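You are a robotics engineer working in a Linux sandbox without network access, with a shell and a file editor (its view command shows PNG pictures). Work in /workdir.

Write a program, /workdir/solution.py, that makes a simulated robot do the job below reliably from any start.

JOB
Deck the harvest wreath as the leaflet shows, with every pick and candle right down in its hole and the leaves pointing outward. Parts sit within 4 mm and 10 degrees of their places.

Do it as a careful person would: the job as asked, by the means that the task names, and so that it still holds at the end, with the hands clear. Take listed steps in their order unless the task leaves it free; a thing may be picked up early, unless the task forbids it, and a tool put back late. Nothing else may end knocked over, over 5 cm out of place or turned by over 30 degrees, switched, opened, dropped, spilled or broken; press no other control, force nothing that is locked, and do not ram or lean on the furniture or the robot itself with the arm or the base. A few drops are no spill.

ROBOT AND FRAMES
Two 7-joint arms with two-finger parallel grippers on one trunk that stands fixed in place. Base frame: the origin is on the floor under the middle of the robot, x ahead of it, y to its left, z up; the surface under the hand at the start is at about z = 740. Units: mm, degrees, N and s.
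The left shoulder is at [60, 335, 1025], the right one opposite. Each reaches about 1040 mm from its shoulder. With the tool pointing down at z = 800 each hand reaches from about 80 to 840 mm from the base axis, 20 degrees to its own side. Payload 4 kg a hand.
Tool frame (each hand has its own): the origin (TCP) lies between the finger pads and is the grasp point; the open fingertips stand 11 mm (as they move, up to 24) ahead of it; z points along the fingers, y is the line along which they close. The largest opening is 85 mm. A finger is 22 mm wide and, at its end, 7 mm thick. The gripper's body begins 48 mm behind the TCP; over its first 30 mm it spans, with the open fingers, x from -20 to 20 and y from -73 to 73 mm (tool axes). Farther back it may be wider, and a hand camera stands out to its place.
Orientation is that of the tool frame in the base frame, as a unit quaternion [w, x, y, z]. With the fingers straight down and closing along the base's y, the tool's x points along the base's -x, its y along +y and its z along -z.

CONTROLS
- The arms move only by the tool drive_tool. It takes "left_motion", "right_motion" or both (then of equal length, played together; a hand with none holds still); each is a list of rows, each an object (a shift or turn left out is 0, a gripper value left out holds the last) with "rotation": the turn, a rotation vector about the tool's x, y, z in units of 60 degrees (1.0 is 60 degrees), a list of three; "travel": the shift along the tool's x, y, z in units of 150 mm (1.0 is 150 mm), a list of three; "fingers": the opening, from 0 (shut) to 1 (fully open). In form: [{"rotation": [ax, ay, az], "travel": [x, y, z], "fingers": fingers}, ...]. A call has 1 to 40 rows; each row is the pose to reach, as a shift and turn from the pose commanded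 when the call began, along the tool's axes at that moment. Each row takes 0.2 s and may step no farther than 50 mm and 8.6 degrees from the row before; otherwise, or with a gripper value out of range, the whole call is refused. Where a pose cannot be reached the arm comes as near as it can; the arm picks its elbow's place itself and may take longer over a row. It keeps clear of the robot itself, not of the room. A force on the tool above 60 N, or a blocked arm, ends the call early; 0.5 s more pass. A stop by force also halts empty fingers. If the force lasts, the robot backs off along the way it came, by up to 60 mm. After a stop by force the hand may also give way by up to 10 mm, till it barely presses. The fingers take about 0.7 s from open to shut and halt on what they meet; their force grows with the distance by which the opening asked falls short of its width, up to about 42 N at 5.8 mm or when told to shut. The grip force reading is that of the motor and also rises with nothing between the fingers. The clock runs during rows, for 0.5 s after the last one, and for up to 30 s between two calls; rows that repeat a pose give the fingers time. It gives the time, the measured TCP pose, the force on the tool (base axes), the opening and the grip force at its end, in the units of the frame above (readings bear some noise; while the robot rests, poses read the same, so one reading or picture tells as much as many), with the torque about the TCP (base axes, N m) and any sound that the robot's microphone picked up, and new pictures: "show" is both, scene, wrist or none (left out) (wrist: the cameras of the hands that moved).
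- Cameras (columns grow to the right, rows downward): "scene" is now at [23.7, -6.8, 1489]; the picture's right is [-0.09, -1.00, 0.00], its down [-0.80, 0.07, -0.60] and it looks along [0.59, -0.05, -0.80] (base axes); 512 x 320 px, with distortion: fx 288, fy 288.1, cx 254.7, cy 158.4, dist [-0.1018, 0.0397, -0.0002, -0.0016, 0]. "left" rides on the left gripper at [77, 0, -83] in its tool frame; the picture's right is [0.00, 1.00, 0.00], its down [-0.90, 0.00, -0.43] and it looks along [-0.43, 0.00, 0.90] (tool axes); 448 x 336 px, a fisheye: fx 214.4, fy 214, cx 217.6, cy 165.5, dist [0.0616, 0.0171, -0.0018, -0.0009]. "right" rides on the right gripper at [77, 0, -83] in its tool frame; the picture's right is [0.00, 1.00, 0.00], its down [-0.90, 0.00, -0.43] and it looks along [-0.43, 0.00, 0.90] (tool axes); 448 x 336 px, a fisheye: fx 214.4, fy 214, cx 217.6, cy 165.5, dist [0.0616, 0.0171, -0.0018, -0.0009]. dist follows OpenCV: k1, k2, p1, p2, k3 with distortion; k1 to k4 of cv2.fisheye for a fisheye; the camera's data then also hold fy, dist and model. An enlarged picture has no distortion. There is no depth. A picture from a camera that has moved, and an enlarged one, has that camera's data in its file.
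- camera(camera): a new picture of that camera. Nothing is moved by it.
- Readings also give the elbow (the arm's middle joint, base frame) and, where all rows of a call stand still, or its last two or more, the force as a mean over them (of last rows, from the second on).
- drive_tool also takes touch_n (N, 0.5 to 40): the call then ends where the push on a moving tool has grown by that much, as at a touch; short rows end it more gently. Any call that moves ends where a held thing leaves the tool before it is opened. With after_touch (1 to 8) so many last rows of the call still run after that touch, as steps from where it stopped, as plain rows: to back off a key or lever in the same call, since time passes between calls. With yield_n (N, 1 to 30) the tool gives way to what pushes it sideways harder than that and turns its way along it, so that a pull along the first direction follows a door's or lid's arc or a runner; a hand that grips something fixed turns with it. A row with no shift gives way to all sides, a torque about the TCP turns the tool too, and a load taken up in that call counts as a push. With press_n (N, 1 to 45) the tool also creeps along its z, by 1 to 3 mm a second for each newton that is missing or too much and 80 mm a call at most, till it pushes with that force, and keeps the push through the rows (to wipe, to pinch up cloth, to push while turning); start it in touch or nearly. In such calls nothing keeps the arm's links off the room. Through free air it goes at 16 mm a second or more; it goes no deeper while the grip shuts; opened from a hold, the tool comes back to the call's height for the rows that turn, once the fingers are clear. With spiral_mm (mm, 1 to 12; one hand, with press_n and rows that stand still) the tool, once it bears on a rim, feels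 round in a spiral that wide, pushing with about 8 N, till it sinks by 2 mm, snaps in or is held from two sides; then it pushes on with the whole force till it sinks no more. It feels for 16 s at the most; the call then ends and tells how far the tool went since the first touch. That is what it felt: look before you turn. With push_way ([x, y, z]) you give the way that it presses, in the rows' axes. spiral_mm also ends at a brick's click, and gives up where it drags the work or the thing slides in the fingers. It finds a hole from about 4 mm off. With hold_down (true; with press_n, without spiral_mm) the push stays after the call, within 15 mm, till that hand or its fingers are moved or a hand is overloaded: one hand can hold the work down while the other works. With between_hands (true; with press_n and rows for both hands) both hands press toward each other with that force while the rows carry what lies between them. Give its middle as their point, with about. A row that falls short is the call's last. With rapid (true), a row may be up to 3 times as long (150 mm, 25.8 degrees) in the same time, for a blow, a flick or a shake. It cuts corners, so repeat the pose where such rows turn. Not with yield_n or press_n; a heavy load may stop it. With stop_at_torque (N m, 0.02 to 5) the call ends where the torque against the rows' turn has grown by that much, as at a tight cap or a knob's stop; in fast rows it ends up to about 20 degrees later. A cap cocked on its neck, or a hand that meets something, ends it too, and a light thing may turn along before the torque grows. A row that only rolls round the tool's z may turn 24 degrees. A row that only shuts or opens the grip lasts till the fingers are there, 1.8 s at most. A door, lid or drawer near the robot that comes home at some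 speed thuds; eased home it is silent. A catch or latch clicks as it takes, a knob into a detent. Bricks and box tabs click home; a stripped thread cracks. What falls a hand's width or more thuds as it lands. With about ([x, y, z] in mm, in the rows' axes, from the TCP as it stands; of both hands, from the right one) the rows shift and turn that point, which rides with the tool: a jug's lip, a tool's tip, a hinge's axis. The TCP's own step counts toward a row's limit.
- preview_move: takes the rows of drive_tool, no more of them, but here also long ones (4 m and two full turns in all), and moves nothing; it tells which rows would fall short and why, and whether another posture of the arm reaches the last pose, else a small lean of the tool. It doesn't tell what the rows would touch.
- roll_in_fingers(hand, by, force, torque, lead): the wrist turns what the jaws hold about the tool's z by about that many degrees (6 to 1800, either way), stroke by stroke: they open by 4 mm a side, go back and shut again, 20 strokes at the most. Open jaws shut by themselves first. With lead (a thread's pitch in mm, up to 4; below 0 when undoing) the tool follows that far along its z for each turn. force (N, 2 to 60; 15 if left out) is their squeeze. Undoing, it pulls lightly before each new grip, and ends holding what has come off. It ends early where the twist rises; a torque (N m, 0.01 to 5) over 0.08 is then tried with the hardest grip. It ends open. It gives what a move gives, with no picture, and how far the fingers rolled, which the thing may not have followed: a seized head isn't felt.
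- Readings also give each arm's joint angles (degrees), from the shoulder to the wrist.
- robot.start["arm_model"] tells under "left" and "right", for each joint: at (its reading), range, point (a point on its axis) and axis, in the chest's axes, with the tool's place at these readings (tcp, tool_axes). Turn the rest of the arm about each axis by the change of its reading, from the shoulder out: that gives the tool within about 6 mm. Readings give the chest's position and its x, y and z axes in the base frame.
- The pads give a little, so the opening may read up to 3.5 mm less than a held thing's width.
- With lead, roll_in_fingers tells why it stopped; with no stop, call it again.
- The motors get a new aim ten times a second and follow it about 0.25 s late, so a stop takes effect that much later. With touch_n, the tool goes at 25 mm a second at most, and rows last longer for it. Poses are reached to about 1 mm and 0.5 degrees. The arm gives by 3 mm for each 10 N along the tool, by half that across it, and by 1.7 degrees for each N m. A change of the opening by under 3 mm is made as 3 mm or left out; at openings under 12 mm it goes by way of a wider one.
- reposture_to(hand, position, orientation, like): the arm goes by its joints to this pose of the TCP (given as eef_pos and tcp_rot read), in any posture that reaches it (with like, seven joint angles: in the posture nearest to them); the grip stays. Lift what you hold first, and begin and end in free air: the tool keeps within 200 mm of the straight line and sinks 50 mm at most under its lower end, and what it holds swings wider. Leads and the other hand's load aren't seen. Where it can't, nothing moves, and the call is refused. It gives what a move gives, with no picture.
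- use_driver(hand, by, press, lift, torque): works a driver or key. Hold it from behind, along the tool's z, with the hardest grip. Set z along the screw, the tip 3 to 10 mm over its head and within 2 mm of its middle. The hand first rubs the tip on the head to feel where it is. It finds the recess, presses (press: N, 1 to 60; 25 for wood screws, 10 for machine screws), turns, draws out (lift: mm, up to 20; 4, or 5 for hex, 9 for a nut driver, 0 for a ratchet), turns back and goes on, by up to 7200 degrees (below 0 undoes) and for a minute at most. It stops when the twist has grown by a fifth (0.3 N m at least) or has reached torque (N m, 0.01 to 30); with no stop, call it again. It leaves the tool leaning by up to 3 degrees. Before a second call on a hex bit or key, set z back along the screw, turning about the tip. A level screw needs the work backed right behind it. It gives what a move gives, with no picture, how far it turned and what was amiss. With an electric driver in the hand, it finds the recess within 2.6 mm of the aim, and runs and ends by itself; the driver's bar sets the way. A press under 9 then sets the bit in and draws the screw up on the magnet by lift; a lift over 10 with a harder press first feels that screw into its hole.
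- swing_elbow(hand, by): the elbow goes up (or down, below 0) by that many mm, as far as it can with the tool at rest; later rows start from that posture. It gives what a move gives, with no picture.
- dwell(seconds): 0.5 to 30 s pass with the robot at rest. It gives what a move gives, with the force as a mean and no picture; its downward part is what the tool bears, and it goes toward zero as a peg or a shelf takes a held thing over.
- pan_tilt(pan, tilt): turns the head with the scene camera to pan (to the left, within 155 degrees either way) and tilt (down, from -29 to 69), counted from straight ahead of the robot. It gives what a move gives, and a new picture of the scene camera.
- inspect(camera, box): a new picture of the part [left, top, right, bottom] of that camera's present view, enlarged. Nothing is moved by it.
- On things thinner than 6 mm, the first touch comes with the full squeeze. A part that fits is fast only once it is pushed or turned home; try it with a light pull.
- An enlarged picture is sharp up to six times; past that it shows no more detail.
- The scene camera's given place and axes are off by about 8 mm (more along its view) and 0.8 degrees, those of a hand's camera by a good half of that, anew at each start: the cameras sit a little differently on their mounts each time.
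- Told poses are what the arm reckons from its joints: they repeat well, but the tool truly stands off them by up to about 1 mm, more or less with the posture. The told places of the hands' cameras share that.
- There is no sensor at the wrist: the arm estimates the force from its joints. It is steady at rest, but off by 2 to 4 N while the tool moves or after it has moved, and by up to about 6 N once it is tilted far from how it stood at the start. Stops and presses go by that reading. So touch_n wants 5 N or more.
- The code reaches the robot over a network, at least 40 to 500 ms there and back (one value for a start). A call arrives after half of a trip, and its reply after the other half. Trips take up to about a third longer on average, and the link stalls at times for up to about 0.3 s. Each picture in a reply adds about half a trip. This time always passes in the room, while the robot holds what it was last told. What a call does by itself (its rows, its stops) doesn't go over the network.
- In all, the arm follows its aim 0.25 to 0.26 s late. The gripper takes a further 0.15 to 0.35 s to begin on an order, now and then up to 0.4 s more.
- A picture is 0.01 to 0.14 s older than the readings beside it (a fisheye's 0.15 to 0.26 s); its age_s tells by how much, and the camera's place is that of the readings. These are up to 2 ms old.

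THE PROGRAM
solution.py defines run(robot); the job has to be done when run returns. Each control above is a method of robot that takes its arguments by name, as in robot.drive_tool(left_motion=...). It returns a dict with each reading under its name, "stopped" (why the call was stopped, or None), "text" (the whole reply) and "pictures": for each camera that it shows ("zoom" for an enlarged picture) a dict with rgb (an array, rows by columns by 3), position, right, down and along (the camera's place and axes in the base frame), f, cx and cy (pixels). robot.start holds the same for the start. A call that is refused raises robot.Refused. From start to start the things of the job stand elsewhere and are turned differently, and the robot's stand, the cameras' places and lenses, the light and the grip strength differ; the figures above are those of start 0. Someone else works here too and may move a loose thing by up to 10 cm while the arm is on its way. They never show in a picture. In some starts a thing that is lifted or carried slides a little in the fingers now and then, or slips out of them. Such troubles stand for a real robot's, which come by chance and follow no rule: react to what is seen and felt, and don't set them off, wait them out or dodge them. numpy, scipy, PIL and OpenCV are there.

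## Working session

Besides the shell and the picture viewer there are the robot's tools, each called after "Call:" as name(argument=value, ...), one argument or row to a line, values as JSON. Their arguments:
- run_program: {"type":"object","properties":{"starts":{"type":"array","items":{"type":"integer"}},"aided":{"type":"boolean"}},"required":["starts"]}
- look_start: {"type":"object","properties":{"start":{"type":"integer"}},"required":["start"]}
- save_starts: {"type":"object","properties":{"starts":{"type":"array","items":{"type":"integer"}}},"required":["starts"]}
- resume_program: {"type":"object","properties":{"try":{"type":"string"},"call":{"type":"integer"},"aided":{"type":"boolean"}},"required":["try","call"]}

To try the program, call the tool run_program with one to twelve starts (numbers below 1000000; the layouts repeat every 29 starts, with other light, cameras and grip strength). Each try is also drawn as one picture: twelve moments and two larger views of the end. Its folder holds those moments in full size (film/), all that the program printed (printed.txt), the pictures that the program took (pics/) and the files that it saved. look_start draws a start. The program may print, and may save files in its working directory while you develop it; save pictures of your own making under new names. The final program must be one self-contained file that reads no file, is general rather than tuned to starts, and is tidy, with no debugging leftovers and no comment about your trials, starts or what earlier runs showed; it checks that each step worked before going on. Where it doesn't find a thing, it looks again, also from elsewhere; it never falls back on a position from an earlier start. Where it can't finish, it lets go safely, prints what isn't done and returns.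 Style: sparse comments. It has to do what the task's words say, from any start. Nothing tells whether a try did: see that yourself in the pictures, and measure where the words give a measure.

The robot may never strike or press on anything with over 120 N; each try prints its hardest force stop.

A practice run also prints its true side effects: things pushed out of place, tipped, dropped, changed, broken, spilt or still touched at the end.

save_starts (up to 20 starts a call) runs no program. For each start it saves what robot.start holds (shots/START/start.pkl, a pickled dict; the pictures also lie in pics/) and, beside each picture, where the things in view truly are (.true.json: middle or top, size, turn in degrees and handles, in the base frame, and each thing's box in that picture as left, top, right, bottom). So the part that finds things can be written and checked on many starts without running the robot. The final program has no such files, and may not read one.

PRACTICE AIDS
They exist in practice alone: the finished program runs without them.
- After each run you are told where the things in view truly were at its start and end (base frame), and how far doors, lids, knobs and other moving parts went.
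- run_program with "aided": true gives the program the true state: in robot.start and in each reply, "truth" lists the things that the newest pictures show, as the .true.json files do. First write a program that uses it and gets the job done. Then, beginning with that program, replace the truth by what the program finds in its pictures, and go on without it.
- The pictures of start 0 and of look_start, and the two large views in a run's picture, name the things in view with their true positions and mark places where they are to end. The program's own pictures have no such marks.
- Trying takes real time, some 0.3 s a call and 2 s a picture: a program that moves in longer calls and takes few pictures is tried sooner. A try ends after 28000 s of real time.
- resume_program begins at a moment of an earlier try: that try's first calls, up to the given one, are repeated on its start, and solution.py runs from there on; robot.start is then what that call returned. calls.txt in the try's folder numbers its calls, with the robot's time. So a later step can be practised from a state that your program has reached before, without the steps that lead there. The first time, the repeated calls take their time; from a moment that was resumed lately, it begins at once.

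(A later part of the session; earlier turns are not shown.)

```bash
cd /workdir && cat src/s5_plan.py src/s6_setup.py
```

```text
# ---------------------------------------------------------------- planning

TIGHTEST, APPROACH = -3.5, 70.0


@lru_cache(maxsize=None)
def grasps(kind):
    """Tool poses in the part's frame, and what each costs for a poor hold."""
    shape = SHAPES[kind]
    (lo, hi), reach = shape.span, tip_reach(shape.width)
    heights = np.linspace(lo, hi, 7)[1::2] if hi - lo > 20 else [(lo + hi) / 2]
    if shape.round:
        twists, asides, depths, flips = [0], (-4, 0, 4), (6, 10, 14), [0]
    else:
        twists = (-90, -70, -52, -38, -24, -12, 0, 12, 24, 38, 52, 70)
        asides, depths, flips = (-8, -7, -5.5, -3, 0, 3, 5.5, 7, 8), (1, 3, 5, 7), (0, 180)
    choices = lattice(twists, heights, range(0, 360, 10), asides, depths, flips)
    twist, height, lean, aside, depth, flip = choices.reshape(-1, 6).T
    G = spin(2, twist) @ shift(np.outer(height, UP)) @ spin(1, lean)
    G = G @ shift(np.c_[aside, 0 * aside, depth - reach]) @ spin(2, flip)
    x, _, z = np.moveaxis(carry(inv(G), np.outer(np.arange(lo, hi + 1), UP)), -1, 0)
    within = np.minimum(11 - np.abs(x), np.minimum(reach - z, z - reach + 30))
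    hold = np.minimum(np.clip(within / 10, 0, 1).sum(1) / min(hi - lo + 1, 20), 1)
    G, twist, hold = (column[hold > 0.12] for column in (G, twist, hold))
    axis = np.outer(np.linspace(0, shape.surface[:, 2].max(), 12), UP)
    room = hand_distance(carry(inv(G), axis), shape.width, shape.width).min(1) - shape.width / 2 + 3
    if not shape.round:
        blade = carry(inv(G), shape.pieces[0].surface)
        room = np.minimum(room, hand_distance(blade, shape.width, shape.width + 14).min(1))
    cost = 3 * np.log(hold.max() / hold) + np.maximum(1.5 - room, 0) ** 2 + (twist / 50) ** 2
    return G[room > -0.5], cost[room > -0.5]


def spins(shape, step=15.0):
    return spin(2, np.arange(0, 360, step) if shape.round else [0.0])


def room_at(world, tools, part, play):
    """The hand's room around this part. Fixed things may come nearer than other parts, but must not be touched."""
    points, radii = hand_points(round(part.shape.width), round(part.shape.width + 2 * play))
    X = carry(tools.astype(np.float32), points)
    fixed, loose = ((d.reshape(X.shape[:-1]) - radii).min(-1)
                    for d in (world.fixed_distance(X.reshape(-1, 3)), world.parts_distance(X.reshape(-1, 3), part)))
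    return np.minimum(2 * fixed - 1.5, loose + 1)


def clearance_at(world, tools, part):
    """The room with open fingers at these poses, and with shut ones on the way up from there."""
    room = room_at(world, tools, part, 2)
    for height in (9, 20):
        free = room > TIGHTEST
        if free.any():
            room[free] = np.minimum(room[free], room_at(world, shift(height * UP) @ tools[free], part, 0))
    return room


def opening_at(world, tool, part):
    """The opening that leaves the most room on both faces of the fingers."""
    plays = np.array([7, 5.5, 4, 3, 2])
    rooms = np.array([room_at(world, tool, part, play) for play in plays])
    return part.shape.width + 2 * plays[np.argmax(np.minimum(plays, rooms) + 0.05 * plays)]


class Options:
    """The cost of each grasp at each pose of the part, worked out only as far as needed."""

    def __init__(self, arm, part, grasps, poses, cost=0.0):
        self.arm, self.part, self.grasps, self.poses = arm, part, grasps, poses
        direction, position = np.moveaxis(poses[:, :3] @ grasps[:, None, :, 2:], -1, 0)
        tilt, stretch = angle(direction, -UP), arm.chain.stretch(position, direction)
        across = np.maximum(-arm.sign * position[..., 1], 0)
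        cost = cost + (tilt / 32) ** 2 + (np.maximum(stretch - 0.93, 0) / 0.04) ** 2 + across / 150
        self.cost = np.where((tilt < 72) & (stretch < 0.99), cost, np.inf)
        rows, columns = np.nonzero(np.isfinite(self.cost))
        corners = carry((poses[columns] @ grasps[rows]).astype(np.float32), hand_corners(part.shape.width))
        blocked = arm.world.fixed_distance(corners.reshape(-1, 3)).reshape(corners.shape[:2]).min(1, initial=0) < -1
        self.cost[rows[blocked], columns[blocked]] = np.inf
        self.known = np.isinf(self.cost)

    @property
    def sure(self):
        return np.where(self.known, self.cost, np.inf)

    def work_out(self, rows, count=4):
        pending = np.where(self.cost[rows] < self.sure[rows].min(1, keepdims=True), self.cost[rows], np.inf)
        columns = np.argsort(pending, 1)[:, :count]
        wanted = np.isfinite(np.take_along_axis(pending, columns, 1))
        rows, columns = np.broadcast_to(rows[:, None], columns.shape)[wanted], columns[wanted]
        if not len(rows):
            return
        tools, world, chain = self.poses[columns] @ self.grasps[rows], self.arm.world, self.arm.chain
        Q, slack = chain.solve(np.r_[tools, tools @ shift(-APPROACH * UP), shift(40 * UP) @ tools])
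        slack = slack.reshape(3, -1).min(0)
        room = np.where(slack > 2, world.distance(chain.balls(Q[:len(tools)])).min(1) - 68, -9)
        if (room > 0).any():
            room[room > 0] = np.minimum(room[room > 0], clearance_at(world, tools[room > 0], self.part))
        extra = (np.maximum(6 - room, 0) / 2.6) ** 2 + 2 * np.maximum(-room, 0) + (np.maximum(15 - slack, 0) / 8) ** 2
        extra += 0.3 * (Q[:len(tools), 6] / 120) ** 2
        for pose, reach in self.arm.dead_ends:
            extra += 6 * ((norm(tools[:, :3, 3] - pose[:3, 3], axis=1) < reach) & (rotation_between(tools, pose) < 30))
        self.cost[rows, columns] += np.where(room > TIGHTEST, extra, np.inf)
        self.known[rows, columns] = True


def cheapest(base, tables, limit):
    """The grasp that is cheapest over all tables together: its cost, itself and the part's pose in each table."""
    for i in range(70):
        bound = base + sum(table.cost.min(1) for table in tables)
        sure = base + sum(table.sure.min(1) for table in tables)
        if bound.min() >= min(sure.min() - 0.12 * i, limit):
            break
        rows = np.argsort(bound)[:10 + i // 2]
        for table in tables:
            table.work_out(rows[bound[rows] < limit])
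    best = sure.argmin()
    return sure[best], tables[0].grasps[best], [table.poses[table.sure[best].argmin()] for table in tables]


def seats(world, part):
    """The poses at which the part may end in the ring."""
    loose = [other for other in world.loose() if other is not part]
    poses = [world.seat(hole) for hole in world.empty_holes([part.kind])]
    poses = [shift(UP) @ pose @ spins(part.shape) for pose in poses if all(
        other.shape.distance(carry(inv(other.pose) @ pose, part.shape.surface)).min() > -2 for other in loose)]
    return np.concatenate(poses + [np.zeros((0, 4, 4))]), 0.0


def free_spot(world, part):
    """A place on the table, in front of the board, that is clear of other things."""
    spots = carry(world.board, lattice([-BOARD_SIZE[0] - 75], np.arange(-180, 181, 30), [-BOARD_THICK]).reshape(-1, 3))
    free = np.minimum(world.parts_distance(spots + 15 * UP, part), world.fixed_distance(spots + 45 * UP) * 2)
    return spots[np.argmax(np.minimum(free, 85) - 0.03 * np.abs(spots[:, 1] - world.ring[1, 3]))]


def rests(world, part):
    """Poses at which the part may be laid down so that it is easy to take again, and their costs."""
    shape, spot = part.shape, free_spot(world, part)
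    yaw, tilt = lattice(range(0, 360, 30), shape.rests).reshape(-1, 2).T
    poses = spin(2, yaw) @ spin(1, tilt) @ shift(-np.mean(shape.span) * UP)
    poses = shift(spot + np.outer(1.5 - carry(poses, shape.surface)[..., 2].min(1), UP)) @ poses
    turns = spins(shape, 30.0)
    return (poses[:, None] @ turns).reshape(-1, 4, 4), np.repeat((tilt - shape.rests[0]) / 20, len(turns))


def plan_pick(arms, part, targets, limit):
    """The arm and the grasp that take the part so that it can reach one of the targets, if any are given; or None."""
    G, base = grasps(part.kind)
    best = None
    if targets and not len(targets[0]):
        return None
    for arm in sorted(arms, key=lambda arm: -arm.sign * part.middle[1]):
        poses = part.pose @ spins(part.shape)
        usable = np.isfinite(Options(arm, part, G, poses).cost).any(1)
        if usable.any():
            tables = [Options(arm, part, G[usable], *stage) for stage in ((poses,), targets) if stage]
            cost, grasp, (pose, *_) = cheapest(base[usable], tables, limit)
            if cost < limit:
                best, limit = (arm, inv(part.pose) @ pose @ grasp), cost - 1.5
    return best


def plan_place(arm, targets, limit):
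    """The best of the targets for what the arm holds, or None."""
    if not len(targets[0]):
        return None
    cost, _, (pose,) = cheapest(np.zeros(1), [Options(arm, arm.held, inv(arm.held.pose)[None], *targets)], limit)
    return pose if cost < limit else None


def way_out(arms, part):
    """The direction in which the shortest free shift brings the part to where it can be taken, or None."""
    world, pose = arms[0].world, part.pose
    X, shifts = carry(pose, part.shape.surface), np.arange(7, 141, 7)[:, None, None] * circle(24)
    paths = X[::2] + shifts[:, :, None]
    free = np.minimum.accumulate(world.distance(paths, part).min(-1)) > min(world.distance(X, part).min(), 0) - 1.5
    room = free * np.minimum(world.distance(paths + 10 * UP, part), 20).mean(-1)
    for move in [shifts[i, k] for i in (1, 3, 7, 12, 19) for k in np.argsort(-room[i])[:5] if free[i, k]]:
        part.pose = shift(move) @ pose
        plan = plan_pick(arms, part, None, 40)
        part.pose = pose
        if plan:
            return unit(move)
    return None


def best_stroke(arms, part, tips, merit):
    """The arm and tool poses for the best of these fingertip paths that keeps clear of other things, or None."""
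    world, strokes = arms[0].world, tips @ shift(-tip_reach(0) * UP)
    room = world.hand_clearance(strokes[:, ::4], 0, 0, part).min(1)
    for arm in sorted(arms, key=lambda arm: -arm.sign * part.middle[1]):
        tools = np.concatenate([strokes[:, ::2], shift(APPROACH * UP) @ strokes[:, :1]], 1)
        slack = arm.chain.solve(tools.reshape(-1, 4, 4))[1].reshape(len(tools), -1).min(1)
        worth = np.where((slack > 4) & (room > -3), np.minimum(room, 4) + merit, -np.inf)
        if np.isfinite(worth.max()):
            return arm, strokes[worth.argmax()]
    return None


def plan_drag(arms, part):
    """A stroke that rolls a lying part out of a corner, from behind or by its top; or None."""
    way = way_out(arms, part)
    if way is None:
        return None
    top = np.r_[part.middle[:2], carry(part.pose, part.shape.surface)[:, 2].max()]
    behind, tilt, yaw, roll = lattice((0, 5, 17, 24), (0, 20, 40), range(0, 360, 30), (0, 90)).reshape(-1, 4).T
    places = top - np.outer(behind, way) - np.outer(np.maximum(behind - 9, 3) * 0.7 - tilt / 10, UP)
    tips = shift(places) @ spin(2, yaw) @ spin(1, 180 - tilt) @ spin(2, roll)
    return best_stroke(arms, part, shift(np.outer(np.linspace(0, 28, 9), way)) @ tips[:, None], behind / 5 - tilt / 8)


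def plan_turn(arms, part):
    """A stroke that pushes a leaf's tip round in its hole, toward the outside; or None."""
    seat = arms[0].world.seat(part.hole)
    astray = heading(inv(seat) @ part.pose)
    radius, tilt, yaw, flip = lattice((46, 50), (0, 20, 35), range(0, 360, 45), (0, 180)).reshape(-1, 4).T
    tips = shift(np.outer(radius, (1, 0, 0)) + 44 * UP) @ spin(2, yaw) @ spin(1, tilt)
    tips = tips @ spin(2, flip - yaw) @ spin(1, 180.0)
    circling = seat @ spin(2, astray + np.sign(astray) * np.arange(60.0)) @ tips[:, None] @ shift(-tip_reach(0) * UP)
    gaps = hand_distance(carry(inv(circling) @ part.pose, part.shape.pieces[0].vertices), 0, 0).min(-1)
    touch, clear = np.argmax(gaps > 0, 1), np.argmax(gaps > 3.5, 1)
    arcs = astray + np.sign(astray) * np.linspace(clear, touch - min(abs(astray) + 2, 60), 13).T
    merit = np.where((touch > 4) & (clear > 0), -tilt / 8, -np.inf)
    return best_stroke(arms, part, seat @ spin(2, arcs) @ tips[:, None], merit)


# ---------------------------------------------------------------- finding things

class Bench:
    """Finds the ring, the board and the parts, and keeps the world up to date."""

    def __init__(self, robot):
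        self.robot = robot
        readings = dict(robot.start)
        self.arms = left, right = [Arm(robot, readings, side) for side in ('left', 'right')]
        left.other, right.other = right, left
        self.head, self.vain_searches = robot.start['pictures']['scene'], 0
        self.use(World(level(620, 0, RING_TOP, 0)))

    def use(self, world):
        self.world = world
        for arm in self.arms:
            arm.world = world

    def eye_for(self, point):
        """The arm that is to look at this place."""
        return max(self.arms, key=lambda arm: (arm.sees, arm.sign * point[1]))

    def missing(self, kinds=SHAPES):
        known = [part.kind for part in self.world.parts]
        return [kind for kind in kinds if known.count(kind) < PATTERN.count(kind)]

    def overview(self, target, radius):
        """An enlarged picture from the head."""
        head = self.head
        x = carry(inv(camera_pose(head)), target)
        size = np.array(head['rgb'].shape[1::-1])
        middle = np.clip(x[:2] / x[2] * head['f'] + (head['cx'], head['cy']), 30, size - 30)
        half = head['f'] * radius / x[2] * np.array([1, 0.625])
        box = np.r_[np.maximum(middle - half, 0), np.minimum(middle + half, size)]
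        picture = self.robot.inspect(camera='scene', box=np.round(box).astype(int).tolist())['pictures']['zoom']
        return View.of(picture, camera_pose(picture), colour_gain(picture['rgb']))

    def first_look(self):
        ahead = self.world.ring[:3, 3]
        for pan in (None, 0, 25, -25):
            if pan is not None:
                for arm in self.arms:
                    arm.travel(arm.home)
                self.head = self.robot.pan_tilt(pan=pan, tilt=50)['pictures']['scene']
            middle = spot_ring(self.overview(ahead, 600), ahead, 350)
            if middle is not None:
                return self.use(World(shift(middle)))
        raise Trouble('the ring was not found')

    def calibrate(self, arm):
        """The ring's pose as this hand's camera shows it, or None if it does not make out the holes."""
        arm.gain, arm.error, sightings = None, np.eye(4), []
        for view in arm.looks(self.world.ring[:3, 3], 145, 300, 9, twist=0.3):
            holes, centres = find_ring(view, self.world.ring, range(16), 110)
            if len(holes) < 11:
                continue
            self.world.ring = adjust_ring(self.world.ring, holes, centres)
            sightings.append((view, holes, view.project(centres)))
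            if len(sightings) >= 4:
                ring, error, miss = calibrate(sightings[-4:], self.world.ring)
                if miss < 3:
                    arm.error = error
                    return ring
        return None

    def set_up(self):
        for arm in self.arms:
            arm.fingers(85)
        # After a second try, one hand's camera will do.
        for needed in (2, 1, 1):
            self.first_look()
            rings = {arm: ring for arm in self.arms if (ring := self.calibrate(arm)) is not None}
            middles = np.array([ring[:3, 3] for ring in rings.values()])
            if len(rings) >= needed and norm(middles[0] - middles[-1]) < 6:
                break
        else:
            raise Trouble("the ring's holes were not found")
        yaws = [heading(ring) for ring in rings.values()]
        self.use(World(level(*middles.mean(0), yaws[0] + wrap(yaws[-1] - yaws[0], 90) / 2)))
        for arm in self.arms:
            arm.sees = arm in rings
            arm.offset = shift(middles.mean(0) - rings.get(arm, self.world.ring)[:3, 3])
            arm.find_bias()
        self.survey()

    def survey(self):
        world, views = self.world, []
        for distance in (310, 400):
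            for side, (x, y, radius) in itertools.product((-1, 1), ((-125, 255, 150), (75, 225, 125))):
                middle = carry(world.board, (x, y * side, 10))
                views += self.eye_for(middle).looks(middle, radius * distance / 310, distance, 3)
            board = find_board(views, world.board)
            if board is not None:
                world.board, world.leaflet = board, board @ inv(world.board) @ world.leaflet
                leaflet = find_leaflet(views, world.leaflet)
                if leaflet is not None:
                    world.leaflet, world.leaflet_width = leaflet, LEAFLET_SIZE[0] + 5
                    break
        if board is None:
            raise Trouble('the board was not found')
        self.take_in(views, self.missing())
        self.search(SHAPES, carry(world.board, (-BOARD_SIZE[0] - 60, 0, 0)))

    def add(self, part):
        """Takes a part into the world if the pictures bear it out and its place is not another's."""
        if part is None or part.quality < 0.55 or part.evidence < 600 - 120 * min(self.vain_searches, 2):
            return False
        if any(norm(other.middle - part.middle) < 14 for other in self.world.parts):
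            return False
        upright = swung(part.pose, part.middle, UP)
        stands_free = self.world.fixed_distance(carry(upright, part.shape.pieces[0].surface)).min() > 2.5
        if part.shape.round and part.tilt < 11 and (stands_free or self.world.sunk(upright)):
            part.pose = upright
        self.world.parts.append(part)
        self.world.note_seats()
        return True

    def take_in(self, views, kinds):
        doubtful = []
        for kind, spots in spot_parts(views, kinds, self.world) if kinds else ():
            for spot in spots[:12]:
                if self.missing([kind]) and self.world.parts_distance(spot[None])[0] > 3:
                    part = fit_part(views, kind, spot, self.world)
                    if part and not self.add(part) and part.quality > 0.3 and part.evidence > 300:
                        doubtful.append(part)
        for part in sorted(doubtful, key=lambda part: -part.evidence)[:4]:
            if self.missing([part.kind]) and self.world.parts_distance(part.middle[None])[0] > 3:
                self.add(self.examine(part))

    def examine(self, part):
        """The part as it shows in new close views of its place, or None."""
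        views = list(self.eye_for(part.middle).looks(part.middle, part.shape.radius + 45, 220, 3))
        return fit_part(views, part.kind, part.middle, self.world, [part.pose])

    def search(self, kinds, around):
        """Looks over the table, nearest places first, till no part of these kinds is missing."""
        around = np.r_[around[:2], self.world.table + 20]
        tiles = carry(self.world.board, lattice((-320, -120, 80), np.arange(-440, 441, 220), [10]).reshape(-1, 3))
        for middle in [around, *tiles[np.argsort(norm(tiles - around, axis=1))]]:
            if self.missing(kinds):
                self.take_in(list(self.eye_for(middle).looks(middle, 160, 320, 3)), self.missing(kinds))
        self.vain_searches += bool(self.missing(kinds))

    def review(self, part):
        """Finds the part anew, at its place or elsewhere; near the ring, the ring's place is checked first."""
        world, arm = self.world, self.eye_for(part.middle)
        if len(world.empty_holes()) > 1 and norm(part.middle - world.ring[:3, 3]) < 165:
            if not any(self.follow_ring(view) for view in arm.looks(world.ring[:3, 3], 165, 310, 2)):
                self.find_ring_again(arm)
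        found = self.examine(part)
        world.parts.remove(part)
        if not self.add(found):
            self.search([part.kind], part.middle)

    def in_plain_sight(self, view, points):
        rays = np.linspace(points + 2 * UP, view.eye, 60).reshape(-1, 3)
        held = [arm.held.shape.distance(carry(inv(arm.tool @ arm.held.pose), rays)).min()
                for arm in self.arms if arm.held]
        return view.shows(points).all() and min(held + [self.world.parts_distance(rays).min()]) > 0

    def follow_ring(self, view):
        """Corrects the ring's pose by the empty holes in the view. False if they are not where they were."""
        world = self.world
        shown = [hole for hole in world.empty_holes()
                 if self.in_plain_sight(view, world.mouths()[hole] + RIMS[hole] * circle(8))]
        holes, centres = find_rims(view, world.ring, world.empty_holes(), 5)
        if len(holes) < max(len(shown) / 2, 1):
            dbg('  rims', shown, holes)
            return False
        dbg('  rims', shown, holes, norm(adjust_ring(world.ring, holes, centres)[:3, 3] - world.ring[:3, 3]), quiet=norm(adjust_ring(world.ring, holes, centres)[:3, 3] - world.ring[:3, 3]) < 1.5)
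        world.move_ring(adjust_ring(world.ring, holes, centres))
        return True

    def find_ring_again(self, arm):
        world = self.world
        dbg('ring lost')
        for view in arm.looks(world.ring[:3, 3], 230, 340, 4):
            holes, centres = find_ring(view, world.ring, world.empty_holes(), 130)
            if len(holes) >= max(len(world.empty_holes()) / 2, 1):
                middle = spot_ring(view, world.ring[:3, 3], 130)
                dbg('ring at', middle, holes)
                yaw = heading(inv(HOLES[holes[0]])) + np.degrees(np.arctan2(*(centres[0] - middle)[1::-1]))
                world.move_ring(adjust_ring(level(*middle, yaw), holes, centres))
                return
        raise Trouble('the ring was not found again')
```

```bash
cd /workdir && cat dev.py build.sh off.py; ls runs/031_start1006 | head; ls runs/031_start1006/pics | tail -5; head -c 1500 runs/031_start1006/calls.txt
```

```text
# ---- dev only
import pickle, time, traceback
np.set_printoptions(precision=2,suppress=True,linewidth=220)
LOG=[]; FITS=[]; OUT=open('dbg.txt','w'); STATE={}
def pack(v):
    return dict(jpg=cv2.imencode('.jpg',np.clip(v.rgb,0,255).astype(np.uint8),[1,97,cv2.IMWRITE_JPEG_SAMPLING_FACTOR,cv2.IMWRITE_JPEG_SAMPLING_FACTOR_444])[1],f=v.f,centre=v.centre,pose=v.pose.copy(),open=cv2.imencode('.png',v.open)[1])
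HELD=[]
def dbg(*a,view=None,quiet=False,held=None):
    t=STATE['d'].arms[0].readings['t']
    if t>STATE.get('tmax',2200): STATE['tmax']=1e9; raise SystemError('dev time limit')
    if held is not None: HELD.append(dict(tag=a[0],t=t,kind=held[0].held.kind,side=held[0].side,tool=held[0].tool,prior=held[1].copy(),pose=held[2].copy(),truth=STATE.get('truth'),f=len(FITS)))
    if view is not None:
        s,pose,sunk=view; kind=[k for k in SHAPES if SHAPES[k] is s.shape][0]
        FITS.append(dict(view=pack(s.view),pose=pose,sunk=sunk,kind=kind,t=t,tag=a[0] if a else 'measure',slack=s.slack,grain=s.grain))
    if a:
        f=lambda x: ('%.2f'%x if isinstance(x,(float,np.floating)) else str(np.array(x)) if isinstance(x,list) else str(x))
        OUT.write(('#' if quiet else '')+'%5.0f c%3.0f v%d f%d '%(t,time.process_time(),len(LOG),len(FITS))+' '.join(map(f,a))+'\n'); OUT.flush()
_shoot=Arm.shoot
def shoot(self,target,radius):
    v=_shoot(self,target,radius)
    import sys
    tag=[f.name for f in traceback.extract_stack() if f.name not in('shoot','looks')][-1]
    LOG.append(dict(view=pack(v),side=self.side,target=np.array(target),radius=radius,t=self.readings['t'],tool=self.tool,other=self.other.tool,opening=self.opening,oopening=self.other.opening,tag=tag,error=self.error.copy()))
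    return v
Arm.shoot=shoot
_init=Bench.__init__
def init(self,robot):
    STATE['d']=self; _init(self,robot)
    class R:
        def __getattr__(s,n): return getattr(robot,n)
        def inspect(s,**k):
            r=robot.inspect(**k); STATE['truth']=r.get('truth'); return r
    for a in self.arms: a.robot=R()
    self.robot=R()
Bench.__init__=init
_tinit=Trouble.__init__
def tinit(self,*a): _tinit(self,*a); dbg('TROUBLE',*a)
Trouble.__init__=tinit
_call=Arm.call
def call(self,control,**k):
    def c(**k):
        r=control(**k)
        if r['stopped'] or 'reach' in r['text']: dbg('  stop',self.side,(r['stopped'] or '')[:90],'REACH' if 'reach' in r['text'] else '',self.tool[:3,3],quiet='touch_n' in k)
        return r
    return _call(self,c,**k)
Arm.call=call
_add=Bench.add
def add(self,p):
    r=_add(self,p)
    if p is not None and (not r or self.arms[0].readings['t']>STATE.get('surveyed',1e9)): dbg('add',r,p.kind,p.middle,p.tilt,p.quality,p.evidence)
    return r
Bench.add=add
_su=Bench.set_up
def set_up(self):
    _su(self); STATE['surveyed']=self.arms[0].readings['t']; w=self.world
    dbg('set up',w.ring[:3,3],heading(w.ring),len(w.parts),*[a.bias[:3,3] for a in self.arms],*[a.offset[:3,3] for a in self.arms])
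    STATE['w0']=dict(ring=w.ring,board=w.board,leaflet=w.leaflet,parts=[(p.kind,p.pose) for p in w.parts])
Bench.set_up=set_up
_run=run
def run(robot):
    try:
        try: _run(robot)
        except SystemError as e: print(e); return
        d=STATE['d']
        if 1:
            v=d.overview(carry(d.world.leaflet@spin(1,30.),np.array([0,0,150.])),260); cv2.imwrite('leaflet.jpg',np.clip(v.rgb,0,255).astype(np.uint8)[...,::-1])
            STATE['final']=[]
            for off,r in (((0,0,0),500),((0,-110,0),90),((0,110,0),90),((100,0,0),90),((-100,0,0),90)):
                d.overview(d.world.ring[:3,3]+off,r); STATE['final'].append(STATE.get('truth'))
            v=d.overview(d.world.ring[:3,3],230); cv2.imwrite('end.jpg',np.clip(v.rgb,0,255).astype(np.uint8)[...,::-1])
    finally:
        w=STATE['d'].world; dbg('END')
        pickle.dump(dict(log=LOG,fits=FITS,held=HELD,final=STATE.get('final'),w0=STATE.get('w0'),ring=w.ring,parts=[(p.kind,p.pose,p.hole) for p in w.parts]),open('log.pkl','wb'))
#!/bin/bash
cd /workdir; cat src/s*.py > /tmp/src.py; cat /tmp/src.py nodbg.py > lib.py; cat /tmp/src.py "$@" > solution.py
from sf import *
np.set_printoptions(precision=1,suppress=True,linewidth=200)
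class Rb: pass
def offline(run,v=None):
    """Decker with the run's first world; arms posed as at view v"""
    s=int(run.split('start')[1]); L=runlog(run)
    rb=Rb(); rb.start=pickle.load(open(f'shots/{s%29}/start.pkl','rb')); d=Decker(rb)
    w0=L['w0']; w=World(w0['ring']); w.board=w0['board']; w.leaflet=w0['leaflet']; w.leaflet_width=215; w.parts=[Part(k,p) for k,p in w0['parts']]; d.use(w)
    if v is not None:
        e=L['log'][v]
        for a in d.arms: put(a,e['tool'] if a.side==e['side'] else e['other'],e['opening'] if a.side==e['side'] else e['oopening'])
    return d,L
def put(a,T,opening=None,Q=None):
    x,y,z,w=Rotation.from_matrix(T[:3,:3]).as_quat(); r=a.readings
    r[a.side+'_tcp_rot']=[w,x,y,z]; r[a.side+'_eef_pos']=T[:3,3]; r[a.side+'_joint angles']=a.chain.solve(T[None])[0][0] if Q is None else Q
    if opening is not None: r[a.side+'_opening']=opening
calls.txt
film
film.png
pics
printed.txt
solution.py
304_zoom.png
308_zoom.json
308_zoom.png
309_zoom.json
309_zoom.png
1 1.7 s drive_tool
2 3.5 s drive_tool
3 3.8 s inspect
4 7.2 s drive_tool
5 8.6 s dwell
6 8.9 s inspect
7 12.9 s drive_tool
8 16.4 s drive_tool
9 17.7 s dwell
10 18.1 s inspect
11 22.7 s drive_tool
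12 27.4 s drive_tool
13 29.2 s drive_tool
14 30.5 s dwell
15 31.0 s inspect
16 34.6 s drive_tool
17 36.0 s dwell
18 36.3 s inspect
19 41.0 s drive_tool
20 42.4 s dwell
21 42.7 s inspect
22 48.4 s drive_tool
23 52.4 s drive_tool
24 53.7 s dwell
25 54.1 s inspect
26 59.3 s drive_tool
27 64.3 s reposture_to
28 65.6 s dwell
29 66.0 s inspect
30 70.2 s drive_tool
31 71.5 s dwell
32 71.8 s inspect
33 75.3 s drive_tool
34 76.6 s dwell
35 77.0 s inspect
36 81.6 s drive_tool
37 83.0 s dwell
38 83.3 s inspect
39 87.3 s drive_tool
40 88.7 s dwell
41 89.0 s inspect
42 91.7 s drive_tool
43 93.0 s dwell
44 93.3 s inspect
45 97.4 s drive_tool
46 98.7 s dwell
47 99.0 s inspect
48 102.1 s drive_tool
49 103.4 s dwell
50 103.7 s inspect
51 108.2 s drive_tool
52 109.5 s dwell
53 109.9 s inspect
54 113.5 s drive_tool
55 117.0 s drive_tool
56 118.3 s dwell
57 118.7 s inspect
58 123.1 s drive_tool
59 124.4 s dwell
60 124.7 s inspect
61 129.2 s drive_tool
62 130.5 s dwell
63 130.9 s inspect
64 135.9 s drive_tool
65 137.3 s dwell
66 137.6 s inspect
67 141.3 s drive_tool
68 142.6 s dwell
69 142.9 s inspect
70 152.9 s drive_tool
71 155.6 s drive_tool
72 156.9 s dwell
73 157.2 s inspect
74 158.9 s drive_tool
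75 161.7 s drive_tool
76 164.5 s drive_tool
77 166.8 s drive_tool
78 169.5 s drive_tool
79 170.8 s dwel
```

```bash
cd /workdir && cat > solution.py <<'EOF'
import pickle
def run(robot):
    s = robot.start
    for k, v in s.items():
        if k not in ('pictures', 'arm_model'):
            print(k, v)
    pickle.dump({k: v for k, v in s.items()}, open('state.pkl', 'wb'))
EOF
```

```text
(no output)
```

Call:
resume_program(
  try="031_start1006",
  call=267,
)

```text
start 1006: the program ran to its end; ended at 587 s after 0 calls; force stops 0; side effects: wreath gourd is still touched; picture: runs/032_start1006/film.png
truly, at the start (base frame, mm): vine wreath ring middle [702.0, -24.0, 762.0], turned -89.0 degrees; beeswax candle middle [738.0, 252.0, 792.0], turned -89.0 degrees; red leaf pick middle [569.0, 233.0, 754.0], turned 173.0 degrees; orange pumpkin pick middle [561.0, 133.0, 762.0], turned -66.0 degrees; pine cone pick middle [735.0, 167.0, 783.0], turned -89.0 degrees; beeswax candle middle [803.0, 253.0, 792.0], turned -89.0 degrees; yellow leaf pick middle [663.0, 268.0, 779.0], turned 1.0 degrees; white pumpkin pick middle [665.0, 166.0, 777.0], turned -89.0 degrees; pine cone pick middle [804.0, 168.0, 783.0], turned -89.0 degrees; beeswax candle middle [747.0, -298.0, 792.0], turned -89.0 degrees; red leaf pick middle [585.0, -359.0, 749.0], turned -86.0 degrees; orange pumpkin pick middle [541.0, -276.0, 766.0], turned 168.0 degrees; pine cone pick middle [740.0, -213.0, 783.0], turned -89.0 degrees; beeswax candle middle [812.0, -297.0, 792.0], turned -89.0 degrees; yellow leaf pick middle [672.0, -317.0, 779.0], turned -179.0 degrees; white pumpkin pick middle [676.0, -188.0, 775.0], turned -98.0 degrees
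truly, at the end (base frame, mm): vine wreath ring middle [702.0, -24.0, 762.0], turned -89.0 degrees; beeswax candle middle [738.0, 252.0, 792.0], turned -89.0 degrees; red leaf pick middle [569.0, 233.0, 754.0], turned 173.0 degrees; orange pumpkin pick middle [722.0, -1.0, 873.0], turned 70.0 degrees; pine cone pick middle [734.0, 167.0, 783.0], turned -89.0 degrees; beeswax candle middle [803.0, 253.0, 792.0], turned -89.0 degrees; yellow leaf pick middle [663.0, 268.0, 779.0], turned 1.0 degrees; white pumpkin pick middle [701.0, 79.0, 783.0], turned -118.0 degrees; pine cone pick middle [804.0, 168.0, 783.0], turned -89.0 degrees; beeswax candle middle [747.0, -298.0, 792.0], turned -89.0 degrees; red leaf pick middle [585.0, -359.0, 749.0], turned -86.0 degrees; orange pumpkin pick middle [600.0, -25.0, 783.0], turned -103.0 degrees; pine cone pick middle [740.0, -213.0, 783.0], turned -89.0 degrees; beeswax candle middle [812.0, -297.0, 792.0], turned -89.0 degrees; yellow leaf pick middle [672.0, -317.0, 779.0], turned -179.0 degrees; white pumpkin pick middle [704.0, -126.0, 783.0], turned -125.0 degrees
stopped None
text t: 586.6
left_eef_pos: [330.3, 479.7, 1079.9]
left_tcp_rot: [-0.001, 0.708, 0.706, 0.002]
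left_contact_force: [1.1, -0.9, -1.4]
left_ft_torque: [0.13, 0.15, -0.08]
left_opening: 0.0
left_grasp_force: 14.9
left_joint angles: [-19.6, -0.5, 9.4, 100.8, 0.3, 79.4, -60.9]
left_elbow: [55.9, 334.1, 1446.1]
right_eef_pos: [707.9, 3.3, 886.0]
right_tcp_rot: [0.068, 0.81, -0.111, 0.572]
right_contact_force: [3.2, -0.8, 1.1]
right_ft_torque: [0.07, 0.49, 0.27]
right_opening: 37.2
right_grasp_force: 21.6
right_joint angles: [80.9, 77.8, 67.8, 86.3, 16.8, 13.3, -98.2]
right_elbow: [133.9, 75.9, 1108.0]
left joints allow a turn about the tool's z of: [230.0, -110.0]
chest position: [-0.2, -0.0, 1024.8]
chest axes: [[1.0, 0.0, 0.0], [0.0, 1.0, 0.0], [0.0, 0.0, 1.0]]
head pan, tilt: [-6.2, 48.5]
t 586.6
left_eef_pos [330.3, 479.7, 1079.9]
left_tcp_rot [-0.001, 0.708, 0.706, 0.002]
left_contact_force [1.1, -0.9, -1.4]
left_ft_torque [0.13, 0.15, -0.08]
left_opening 0.0
left_grasp_force 14.9
left_joint angles [-19.6, -0.5, 9.4, 100.8, 0.3, 79.4, -60.9]
left_elbow [55.9, 334.1, 1446.1]
right_eef_pos [707.9, 3.3, 886.0]
right_tcp_rot [0.068, 0.81, -0.111, 0.572]
right_contact_force [3.2, -0.8, 1.1]
right_ft_torque [0.07, 0.49, 0.27]
right_opening 37.2
right_grasp_force 21.6
right_joint angles [80.9, 77.8, 67.8, 86.3, 16.8, 13.3, -98.2]
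right_elbow [133.9, 75.9, 1108.0]
left joints allow a turn about the tool's z of [230.0, -110.0]
chest position [-0.2, -0.0, 1024.8]
chest axes [[1.0, 0.0, 0.0], [0.0, 1.0, 0.0], [0.0, 0.0, 1.0]]
head pan, tilt [-6.2, 48.5]
```

```bash
cd /workdir && cp final_v5.py solution.py && ./build.sh dev.py && cp final_v5.py solution.py && cat src/s1_geom.py | sed -n 150,422p
```

```text
    def __init__(self, colour, profile, rough=0.3):
        self.colour, self.profile, self.rough = colour, np.array(profile, float), rough
        self.outline = Outline(mirrored(profile))
        self.vertices = np.concatenate([circle(20) * r + UP * z for r, z in profile])
        r, z = self.profile.T
        heights = np.linspace(z[0], z[-1], int(np.ptp(z) / 4) + 2)
        self.surface = np.concatenate([circle(12) * np.interp(h, z, r) + UP * h for h in heights])
        self.middle = UP * np.average(heights, weights=np.interp(heights, z, r))

    def distance(self, X):
        return self.outline(np.hypot(X[..., 0], X[..., 1]), X[..., 2])

    def nearness(self, eye):
        return self.middle[2] * np.sign(eye[2] - 30)


class Blade:
    """The leaf itself: a dished sheet that rises along the part's x."""
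    convex, rough = False, 0.5
    HALF = [(3, -0.5), (6.5, -3), (10, -2), (13.3, 0.5), (17, 1.8), (20, 3.3), (18, 7.3), (14.7, 11), (18.5, 14.7),
            (20.3, 18.5), (22.4, 26.3), (14.7, 27.2), (7.7, 24.3), (7.3, 29.5), (5.6, 34.3), (0.2, 42)]
    ROOT = shift((7, 0, 32)) @ spin(1, -35.0)

    def __init__(self, colour):
        self.colour = colour
        edge = mirrored(self.HALF)
        self.outline = Outline(edge)
        self.vertices = self.on_sheet(edge)
        inner = lattice(np.arange(-20, 21, 4), np.arange(0, 41, 4)).reshape(-1, 2)
        inner = self.on_sheet(inner[self.outline(*inner.T) < -1])
        self.surface = np.r_[self.vertices, inner]
        self.middle = inner.mean(0)

    @staticmethod
    def dish(across, along):
        return 0.0034 * np.minimum((along - 19) ** 2, 600) + 0.0058 * np.minimum(across ** 2, 520) - 1.6

    def on_sheet(self, P):
        return carry(self.ROOT, np.c_[P[:, 1], P[:, 0], self.dish(*P.T)])

    def distance(self, X):
        along, across, off = np.moveaxis(carry(inv(self.ROOT), X), -1, 0)
        return np.hypot(np.maximum(self.outline(across, along), 0), off - self.dish(across, along)) - 1

    def nearness(self, eye):
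        return 99 * np.sign(eye[0] - 7)


class Shape:
    """A kind of part. Its origin is the tip that goes into the hole; the first piece is the showy one.

    It is gripped within a span of heights, where it has that width. Rests are the tilts at which it can be laid down.
    """

    def __init__(self, name, pieces, span, width, rests, depth=18, blob=8):
        self.name, self.pieces, self.depth, self.blob = name, pieces, depth, blob
        self.span, self.width, self.rests = span, width, rests
        self.round = pieces[0].convex
        self.surface = np.concatenate([p.surface for p in pieces])
        self.middle, self.anchor = pieces[0].middle, np.mean(span) * UP
        self.radius = norm(self.surface - self.middle, axis=1).max()

    def turned_by(self, A, B):
        return angle(A[..., :3, 2], B[..., :3, 2]) if self.round else rotation_between(A, B)

    def moved_by(self, A, B):
        return norm(carry(A, self.anchor) - carry(B, self.anchor), axis=-1)

    def distance(self, X):
        return np.min([piece.distance(X) for piece in self.pieces], 0)


PIN = Lathe('pin', [(3, 0), (4, 2), (4, 18)])
STEM = Lathe('stem', [(2.9, 44), (2.2, 52)])
SLEEVE = Lathe('sleeve', [(7.5, 18), (7.5, 33.7), (6, 34.7)])
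PUMPKIN = [(7, 18), (12.5, 19.9), (15.5, 22), (17.5, 26.5), (17.9, 32), (17.4, 37), (15.8, 41.5), (10, 45)]
CONE = [(10, 18), (14.4, 27), (16, 37), (14.8, 47), (10.5, 57), (5, 66), (1, 69)]
CANDLE = [(10.5, 0), (10.5, 78), (9, 84), (2, 87)]
SHAPES = {
    'orange': Shape('orange pumpkin', (Lathe('orange', PUMPKIN, 0.6), PIN, STEM), (29, 34), 36.7, (60, 75)),
    'white': Shape('white pumpkin', (Lathe('white', PUMPKIN, 0.6), PIN, STEM), (29, 34), 36.7, (60, 75)),
    'cone': Shape('pine cone', (Lathe('cone', CONE, 1.0), PIN), (33, 43), 33.7, (72,)),
    'red': Shape('red leaf', (Blade('red'), SLEEVE, PIN), (20, 34), 15.0, (55, 70, 85, 100, 112), blob=6),
    'yellow': Shape('yellow leaf', (Blade('yellow'), SLEEVE, PIN), (20, 34), 15.0, (55, 70, 85, 100, 112), blob=6),
    'candle': Shape('candle', (Lathe('wax', CANDLE),), (40, 78), 20.7, (0, 90), depth=21, blob=7),
}

# The leaflet's view from above, clockwise from the far hole, and its steps.
PATTERN = ['orange', 'red', 'candle', 'cone', 'white', 'yellow', 'candle', 'cone'] * 2
STEPS = [('white', 'orange'), ('cone',), ('yellow', 'red'), ('candle',)]

# The ring's frame is the middle of its top face; each hole's x points outward.
RING_TOP, RING_HEIGHT = 775.0, 26.0
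HOLES = spin(2, -22.5 * np.arange(16)) @ shift((102, 0, 0))
RIMS = np.array([14.7 if kind == 'candle' else 8.4 for kind in PATTERN])

# The board's frame is the middle of its top face.
BOARD_SIZE, BOARD_THICK, RACK_HEIGHT = np.array([140.0, 340.0]), 9.0, 20.0
RACK_HOLES = np.array([[(a, side * y, RACK_HEIGHT), (b, side * y, RACK_HEIGHT)] for side in (-1, 1)
                       for a, b, y in ((-105, -35, 190), (-105, -35, 275), (35, 105, 190), (40, 105, 275))], float)
RACKS = [(a - (edge, edge, RACK_HEIGHT), b + (edge, edge, 0))
         for (a, b), edge in zip(RACK_HOLES, (13.3, 13.3, 13.3, 20.5) * 2)]
LEAFLET_FOOT, LEAFLET_LEAN, LEAFLET_SIZE = 170.0, 30.0, (210.0, 300.0)


def tip_reach(opening):
    """How far the fingertips stand ahead of the TCP."""
    return 11 + 57.15 * (np.sqrt(1 - ((opening / 2 - 5.4) / 57.15) ** 2) - 0.76)


def hand_boxes(narrow, wide):
    """The gripper as (lo, hi, sampling step), over all openings from narrow to wide."""
    a, b, front, back = narrow / 2, wide / 2, tip_reach(narrow), tip_reach(wide)
    finger = [((-11, a, back - 39), (11, b + 7, front), 3.5),
              ((-8, a + 7, back - 45), (8, b + 13.5, front - 6.5), 4.5),
              ((-18, a + 1, back - 58), (18, b + 15, front - 39), 7),
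              ((-14, a + 15, back - 60), (14, b + 32, front - 44), 8),
              ((-19, 0, -52), (19, min(b + 40, 72), back - 58), 10)]
    other = [((lo[0], -hi[1], lo[2]), (hi[0], -lo[1], hi[2]), step) for lo, hi, step in finger]
    body = [((-20, -71, -95), (20, 71, -48), 14),
            ((-36, -40, -150), (36, 40, -72), 18),
            ((36, -16, -125), (96, 16, -70), 14),
            ((-62, -18, -128), (-36, 18, -82), 16),
            ((36, -46, -185), (82, 46, -140), 22)]
    return finger + other + body


@lru_cache(maxsize=None)
def hand_points(narrow, wide):
    """Points all over the gripper and its wrist, each with a radius."""
    boxes = hand_boxes(narrow, wide)
    clouds = [box_surface(*box) for box in boxes] + [np.outer(np.arange(-160, -330, -30), UP)]
    radii = [max(0, box[2] - 5) * 0.35 for box in boxes] + [52]
    return np.concatenate(clouds).astype(np.float32), np.repeat(radii, [len(c) for c in clouds]).astype(np.float32)


def hand_corners(width):
    corners = np.concatenate([box_corners(lo, hi) for lo, hi, _ in hand_boxes(width, width + 4)])
    return corners[ConvexHull(corners).vertices].astype(np.float32)


def hand_distance(X, narrow, wide):
    wrist = np.hypot(np.hypot(X[..., 0], X[..., 1]), X[..., 2] - np.clip(X[..., 2], -320, -160)) - 50
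    return np.min([box_distance(X, lo, hi) for lo, hi, _ in hand_boxes(narrow, wide)] + [wrist], 0)


class Part:
    def __init__(self, kind, pose, quality=0.0, evidence=0.0):
        self.kind, self.shape, self.pose = kind, SHAPES[kind], pose
        self.quality, self.evidence = quality, evidence
        self.hole = None

    @property
    def middle(self):
        return carry(self.pose, self.shape.middle)

    @property
    def tilt(self):
        return angle(self.pose[:3, 2], UP)


class World:
    """What stands on the table, as distances."""
    FAR = 30.0

    def __init__(self, ring):
        self.ring = ring
        self.board = shift(-RING_HEIGHT * UP) @ level(*ring[:3, 3], 0)
        # Till the leaflet has been seen, the whole strip behind the board is kept clear.
        self.leaflet = self.board @ shift((LEAFLET_FOOT - 10, 0, -BOARD_THICK))
        self.leaflet_width = LEAFLET_SIZE[0] + 70
        self.parts = []

    @property
    def table(self):
        return self.board[2, 3] - BOARD_THICK

    def seat(self, hole):
        return self.ring @ HOLES[hole] @ shift(-SHAPES[PATTERN[hole]].depth * UP)

    def empty_holes(self, kinds=SHAPES):
        filled = [part.hole for part in self.parts]
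        return [hole for hole, kind in enumerate(PATTERN) if kind in kinds and hole not in filled]

    def loose(self, kinds=SHAPES):
        return [part for part in self.parts if part.kind in kinds and part.hole is None]

    def seating(self, part, hole=None):
        """How far the part stands beside the hole's middle, how far above its seat, and by how much it is turned."""
        hole = part.hole if hole is None else hole
        x, y, z = carry(inv(part.pose), self.mouths()[hole])
        astray = 0 if part.shape.round else heading(inv(self.seat(hole)) @ part.pose)
        return np.array([np.hypot(x, y), part.shape.depth - z, abs(astray)])

    def sits_right(self, part):
        return (self.seating(part) < (4.5, 2.8, 6.0)).all()

    def note_seats(self):
        """Gives their holes to those parts that stand in one of their kind."""
        for part in self.loose():
            for hole in self.empty_holes([part.kind]):
                aside, high, _ = self.seating(part, hole)
                if aside < 4.5 and -5 < high < part.shape.depth - 2 and part.tilt < 18:
                    part.hole = hole

    def move_ring(self, ring):
        for part in self.parts:
            if part.hole is not None:
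                part.pose = ring @ inv(self.ring) @ part.pose
        self.ring = ring

    def mouths(self):
        """The middles of all holes in the ring and the racks."""
        return np.r_[(self.ring @ HOLES)[:, :3, 3], carry(self.board, RACK_HOLES.reshape(-1, 3))]

    def sunk(self, pose):
        """How deep a part at this pose stands in a hole."""
        mouths = self.mouths()
        x, y, z = carry(inv(pose), mouths[norm(mouths - pose[:3, 3], axis=1).argmin()])
        return z if np.hypot(x, y) < 5 and 2 < z < 27 and pose[2, 2] > 0.9 else 0.0

    def seats_near(self, shape, middle):
        """Upright poses in those holes that put the part's middle near this place."""
        poses = []
        for mouth in self.mouths():
            pose = level(*mouth - shape.depth * UP, np.degrees(np.arctan2(*(middle - mouth)[1::-1])))
            if norm((carry(pose, shape.middle) - middle) * (1, 1, 0.3)) < 12:
                poses.append(pose)
        return poses

    def leaflet_distance(self, X):
        L = carry(inv(self.leaflet @ spin(1, LEAFLET_LEAN)).astype(X.dtype), X)
        return box_distance(L, (0, -self.leaflet_width, -99), (150, self.leaflet_width, LEAFLET_SIZE[1]))

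    def fixed_distance(self, X):
        B = carry(inv(self.board).astype(X.dtype), X)
        d = np.minimum(X[:, 2] - self.table, self.leaflet_distance(X))
        low = np.flatnonzero(B[:, 2] < RING_HEIGHT + 20 + self.FAR)
        if len(low):
            B, R = B[low], X[low] - self.ring[:3, 3]
            section = np.c_[np.hypot(R[:, 0], R[:, 1]), np.zeros(len(R)), R[:, 2]]
            near = np.minimum(box_distance(section, (81, -99, -22), (123, 99, -4)) - 4.5,
                              box_distance(B, (*-BOARD_SIZE, -99), (*BOARD_SIZE, 0)))
            lo, hi = B.min(0) - self.FAR, B.max(0) + self.FAR
            for box in RACKS:
                if (box[0] < hi).all() and (box[1] > lo).all():
                    near = np.minimum(near, box_distance(B, *box))
            d[low] = np.minimum(d[low], near)
        return d

    def parts_distance(self, X, skip=None):
        d = np.full(len(X), self.FAR * 3)
        low = np.flatnonzero(X[:, 2] < self.table + 105 + self.FAR * 3)
        L = X[low]
        for part in self.parts:
            if part is not skip:
                off = L - part.middle.astype(X.dtype)
                rough = np.sqrt(np.einsum('ij,ij->i', off, off)) - part.shape.radius
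                near = np.flatnonzero(rough < 15)
                rough[near] = part.shape.distance(carry(inv(part.pose), L[near]))
                d[low] = np.minimum(d[low], rough)
        return d

    def distance(self, X, skip=None):
        flat = X.reshape(-1, 3)
        return np.minimum(self.fixed_distance(flat), self.parts_distance(flat, skip)).reshape(X.shape[:-1])

    def hand_clearance(self, tools, narrow, wide, skip=None):
        points, radii = hand_points(round(narrow), round(wide))
        return (self.distance(carry(tools.astype(np.float32), points), skip) - radii).min(-1)
```

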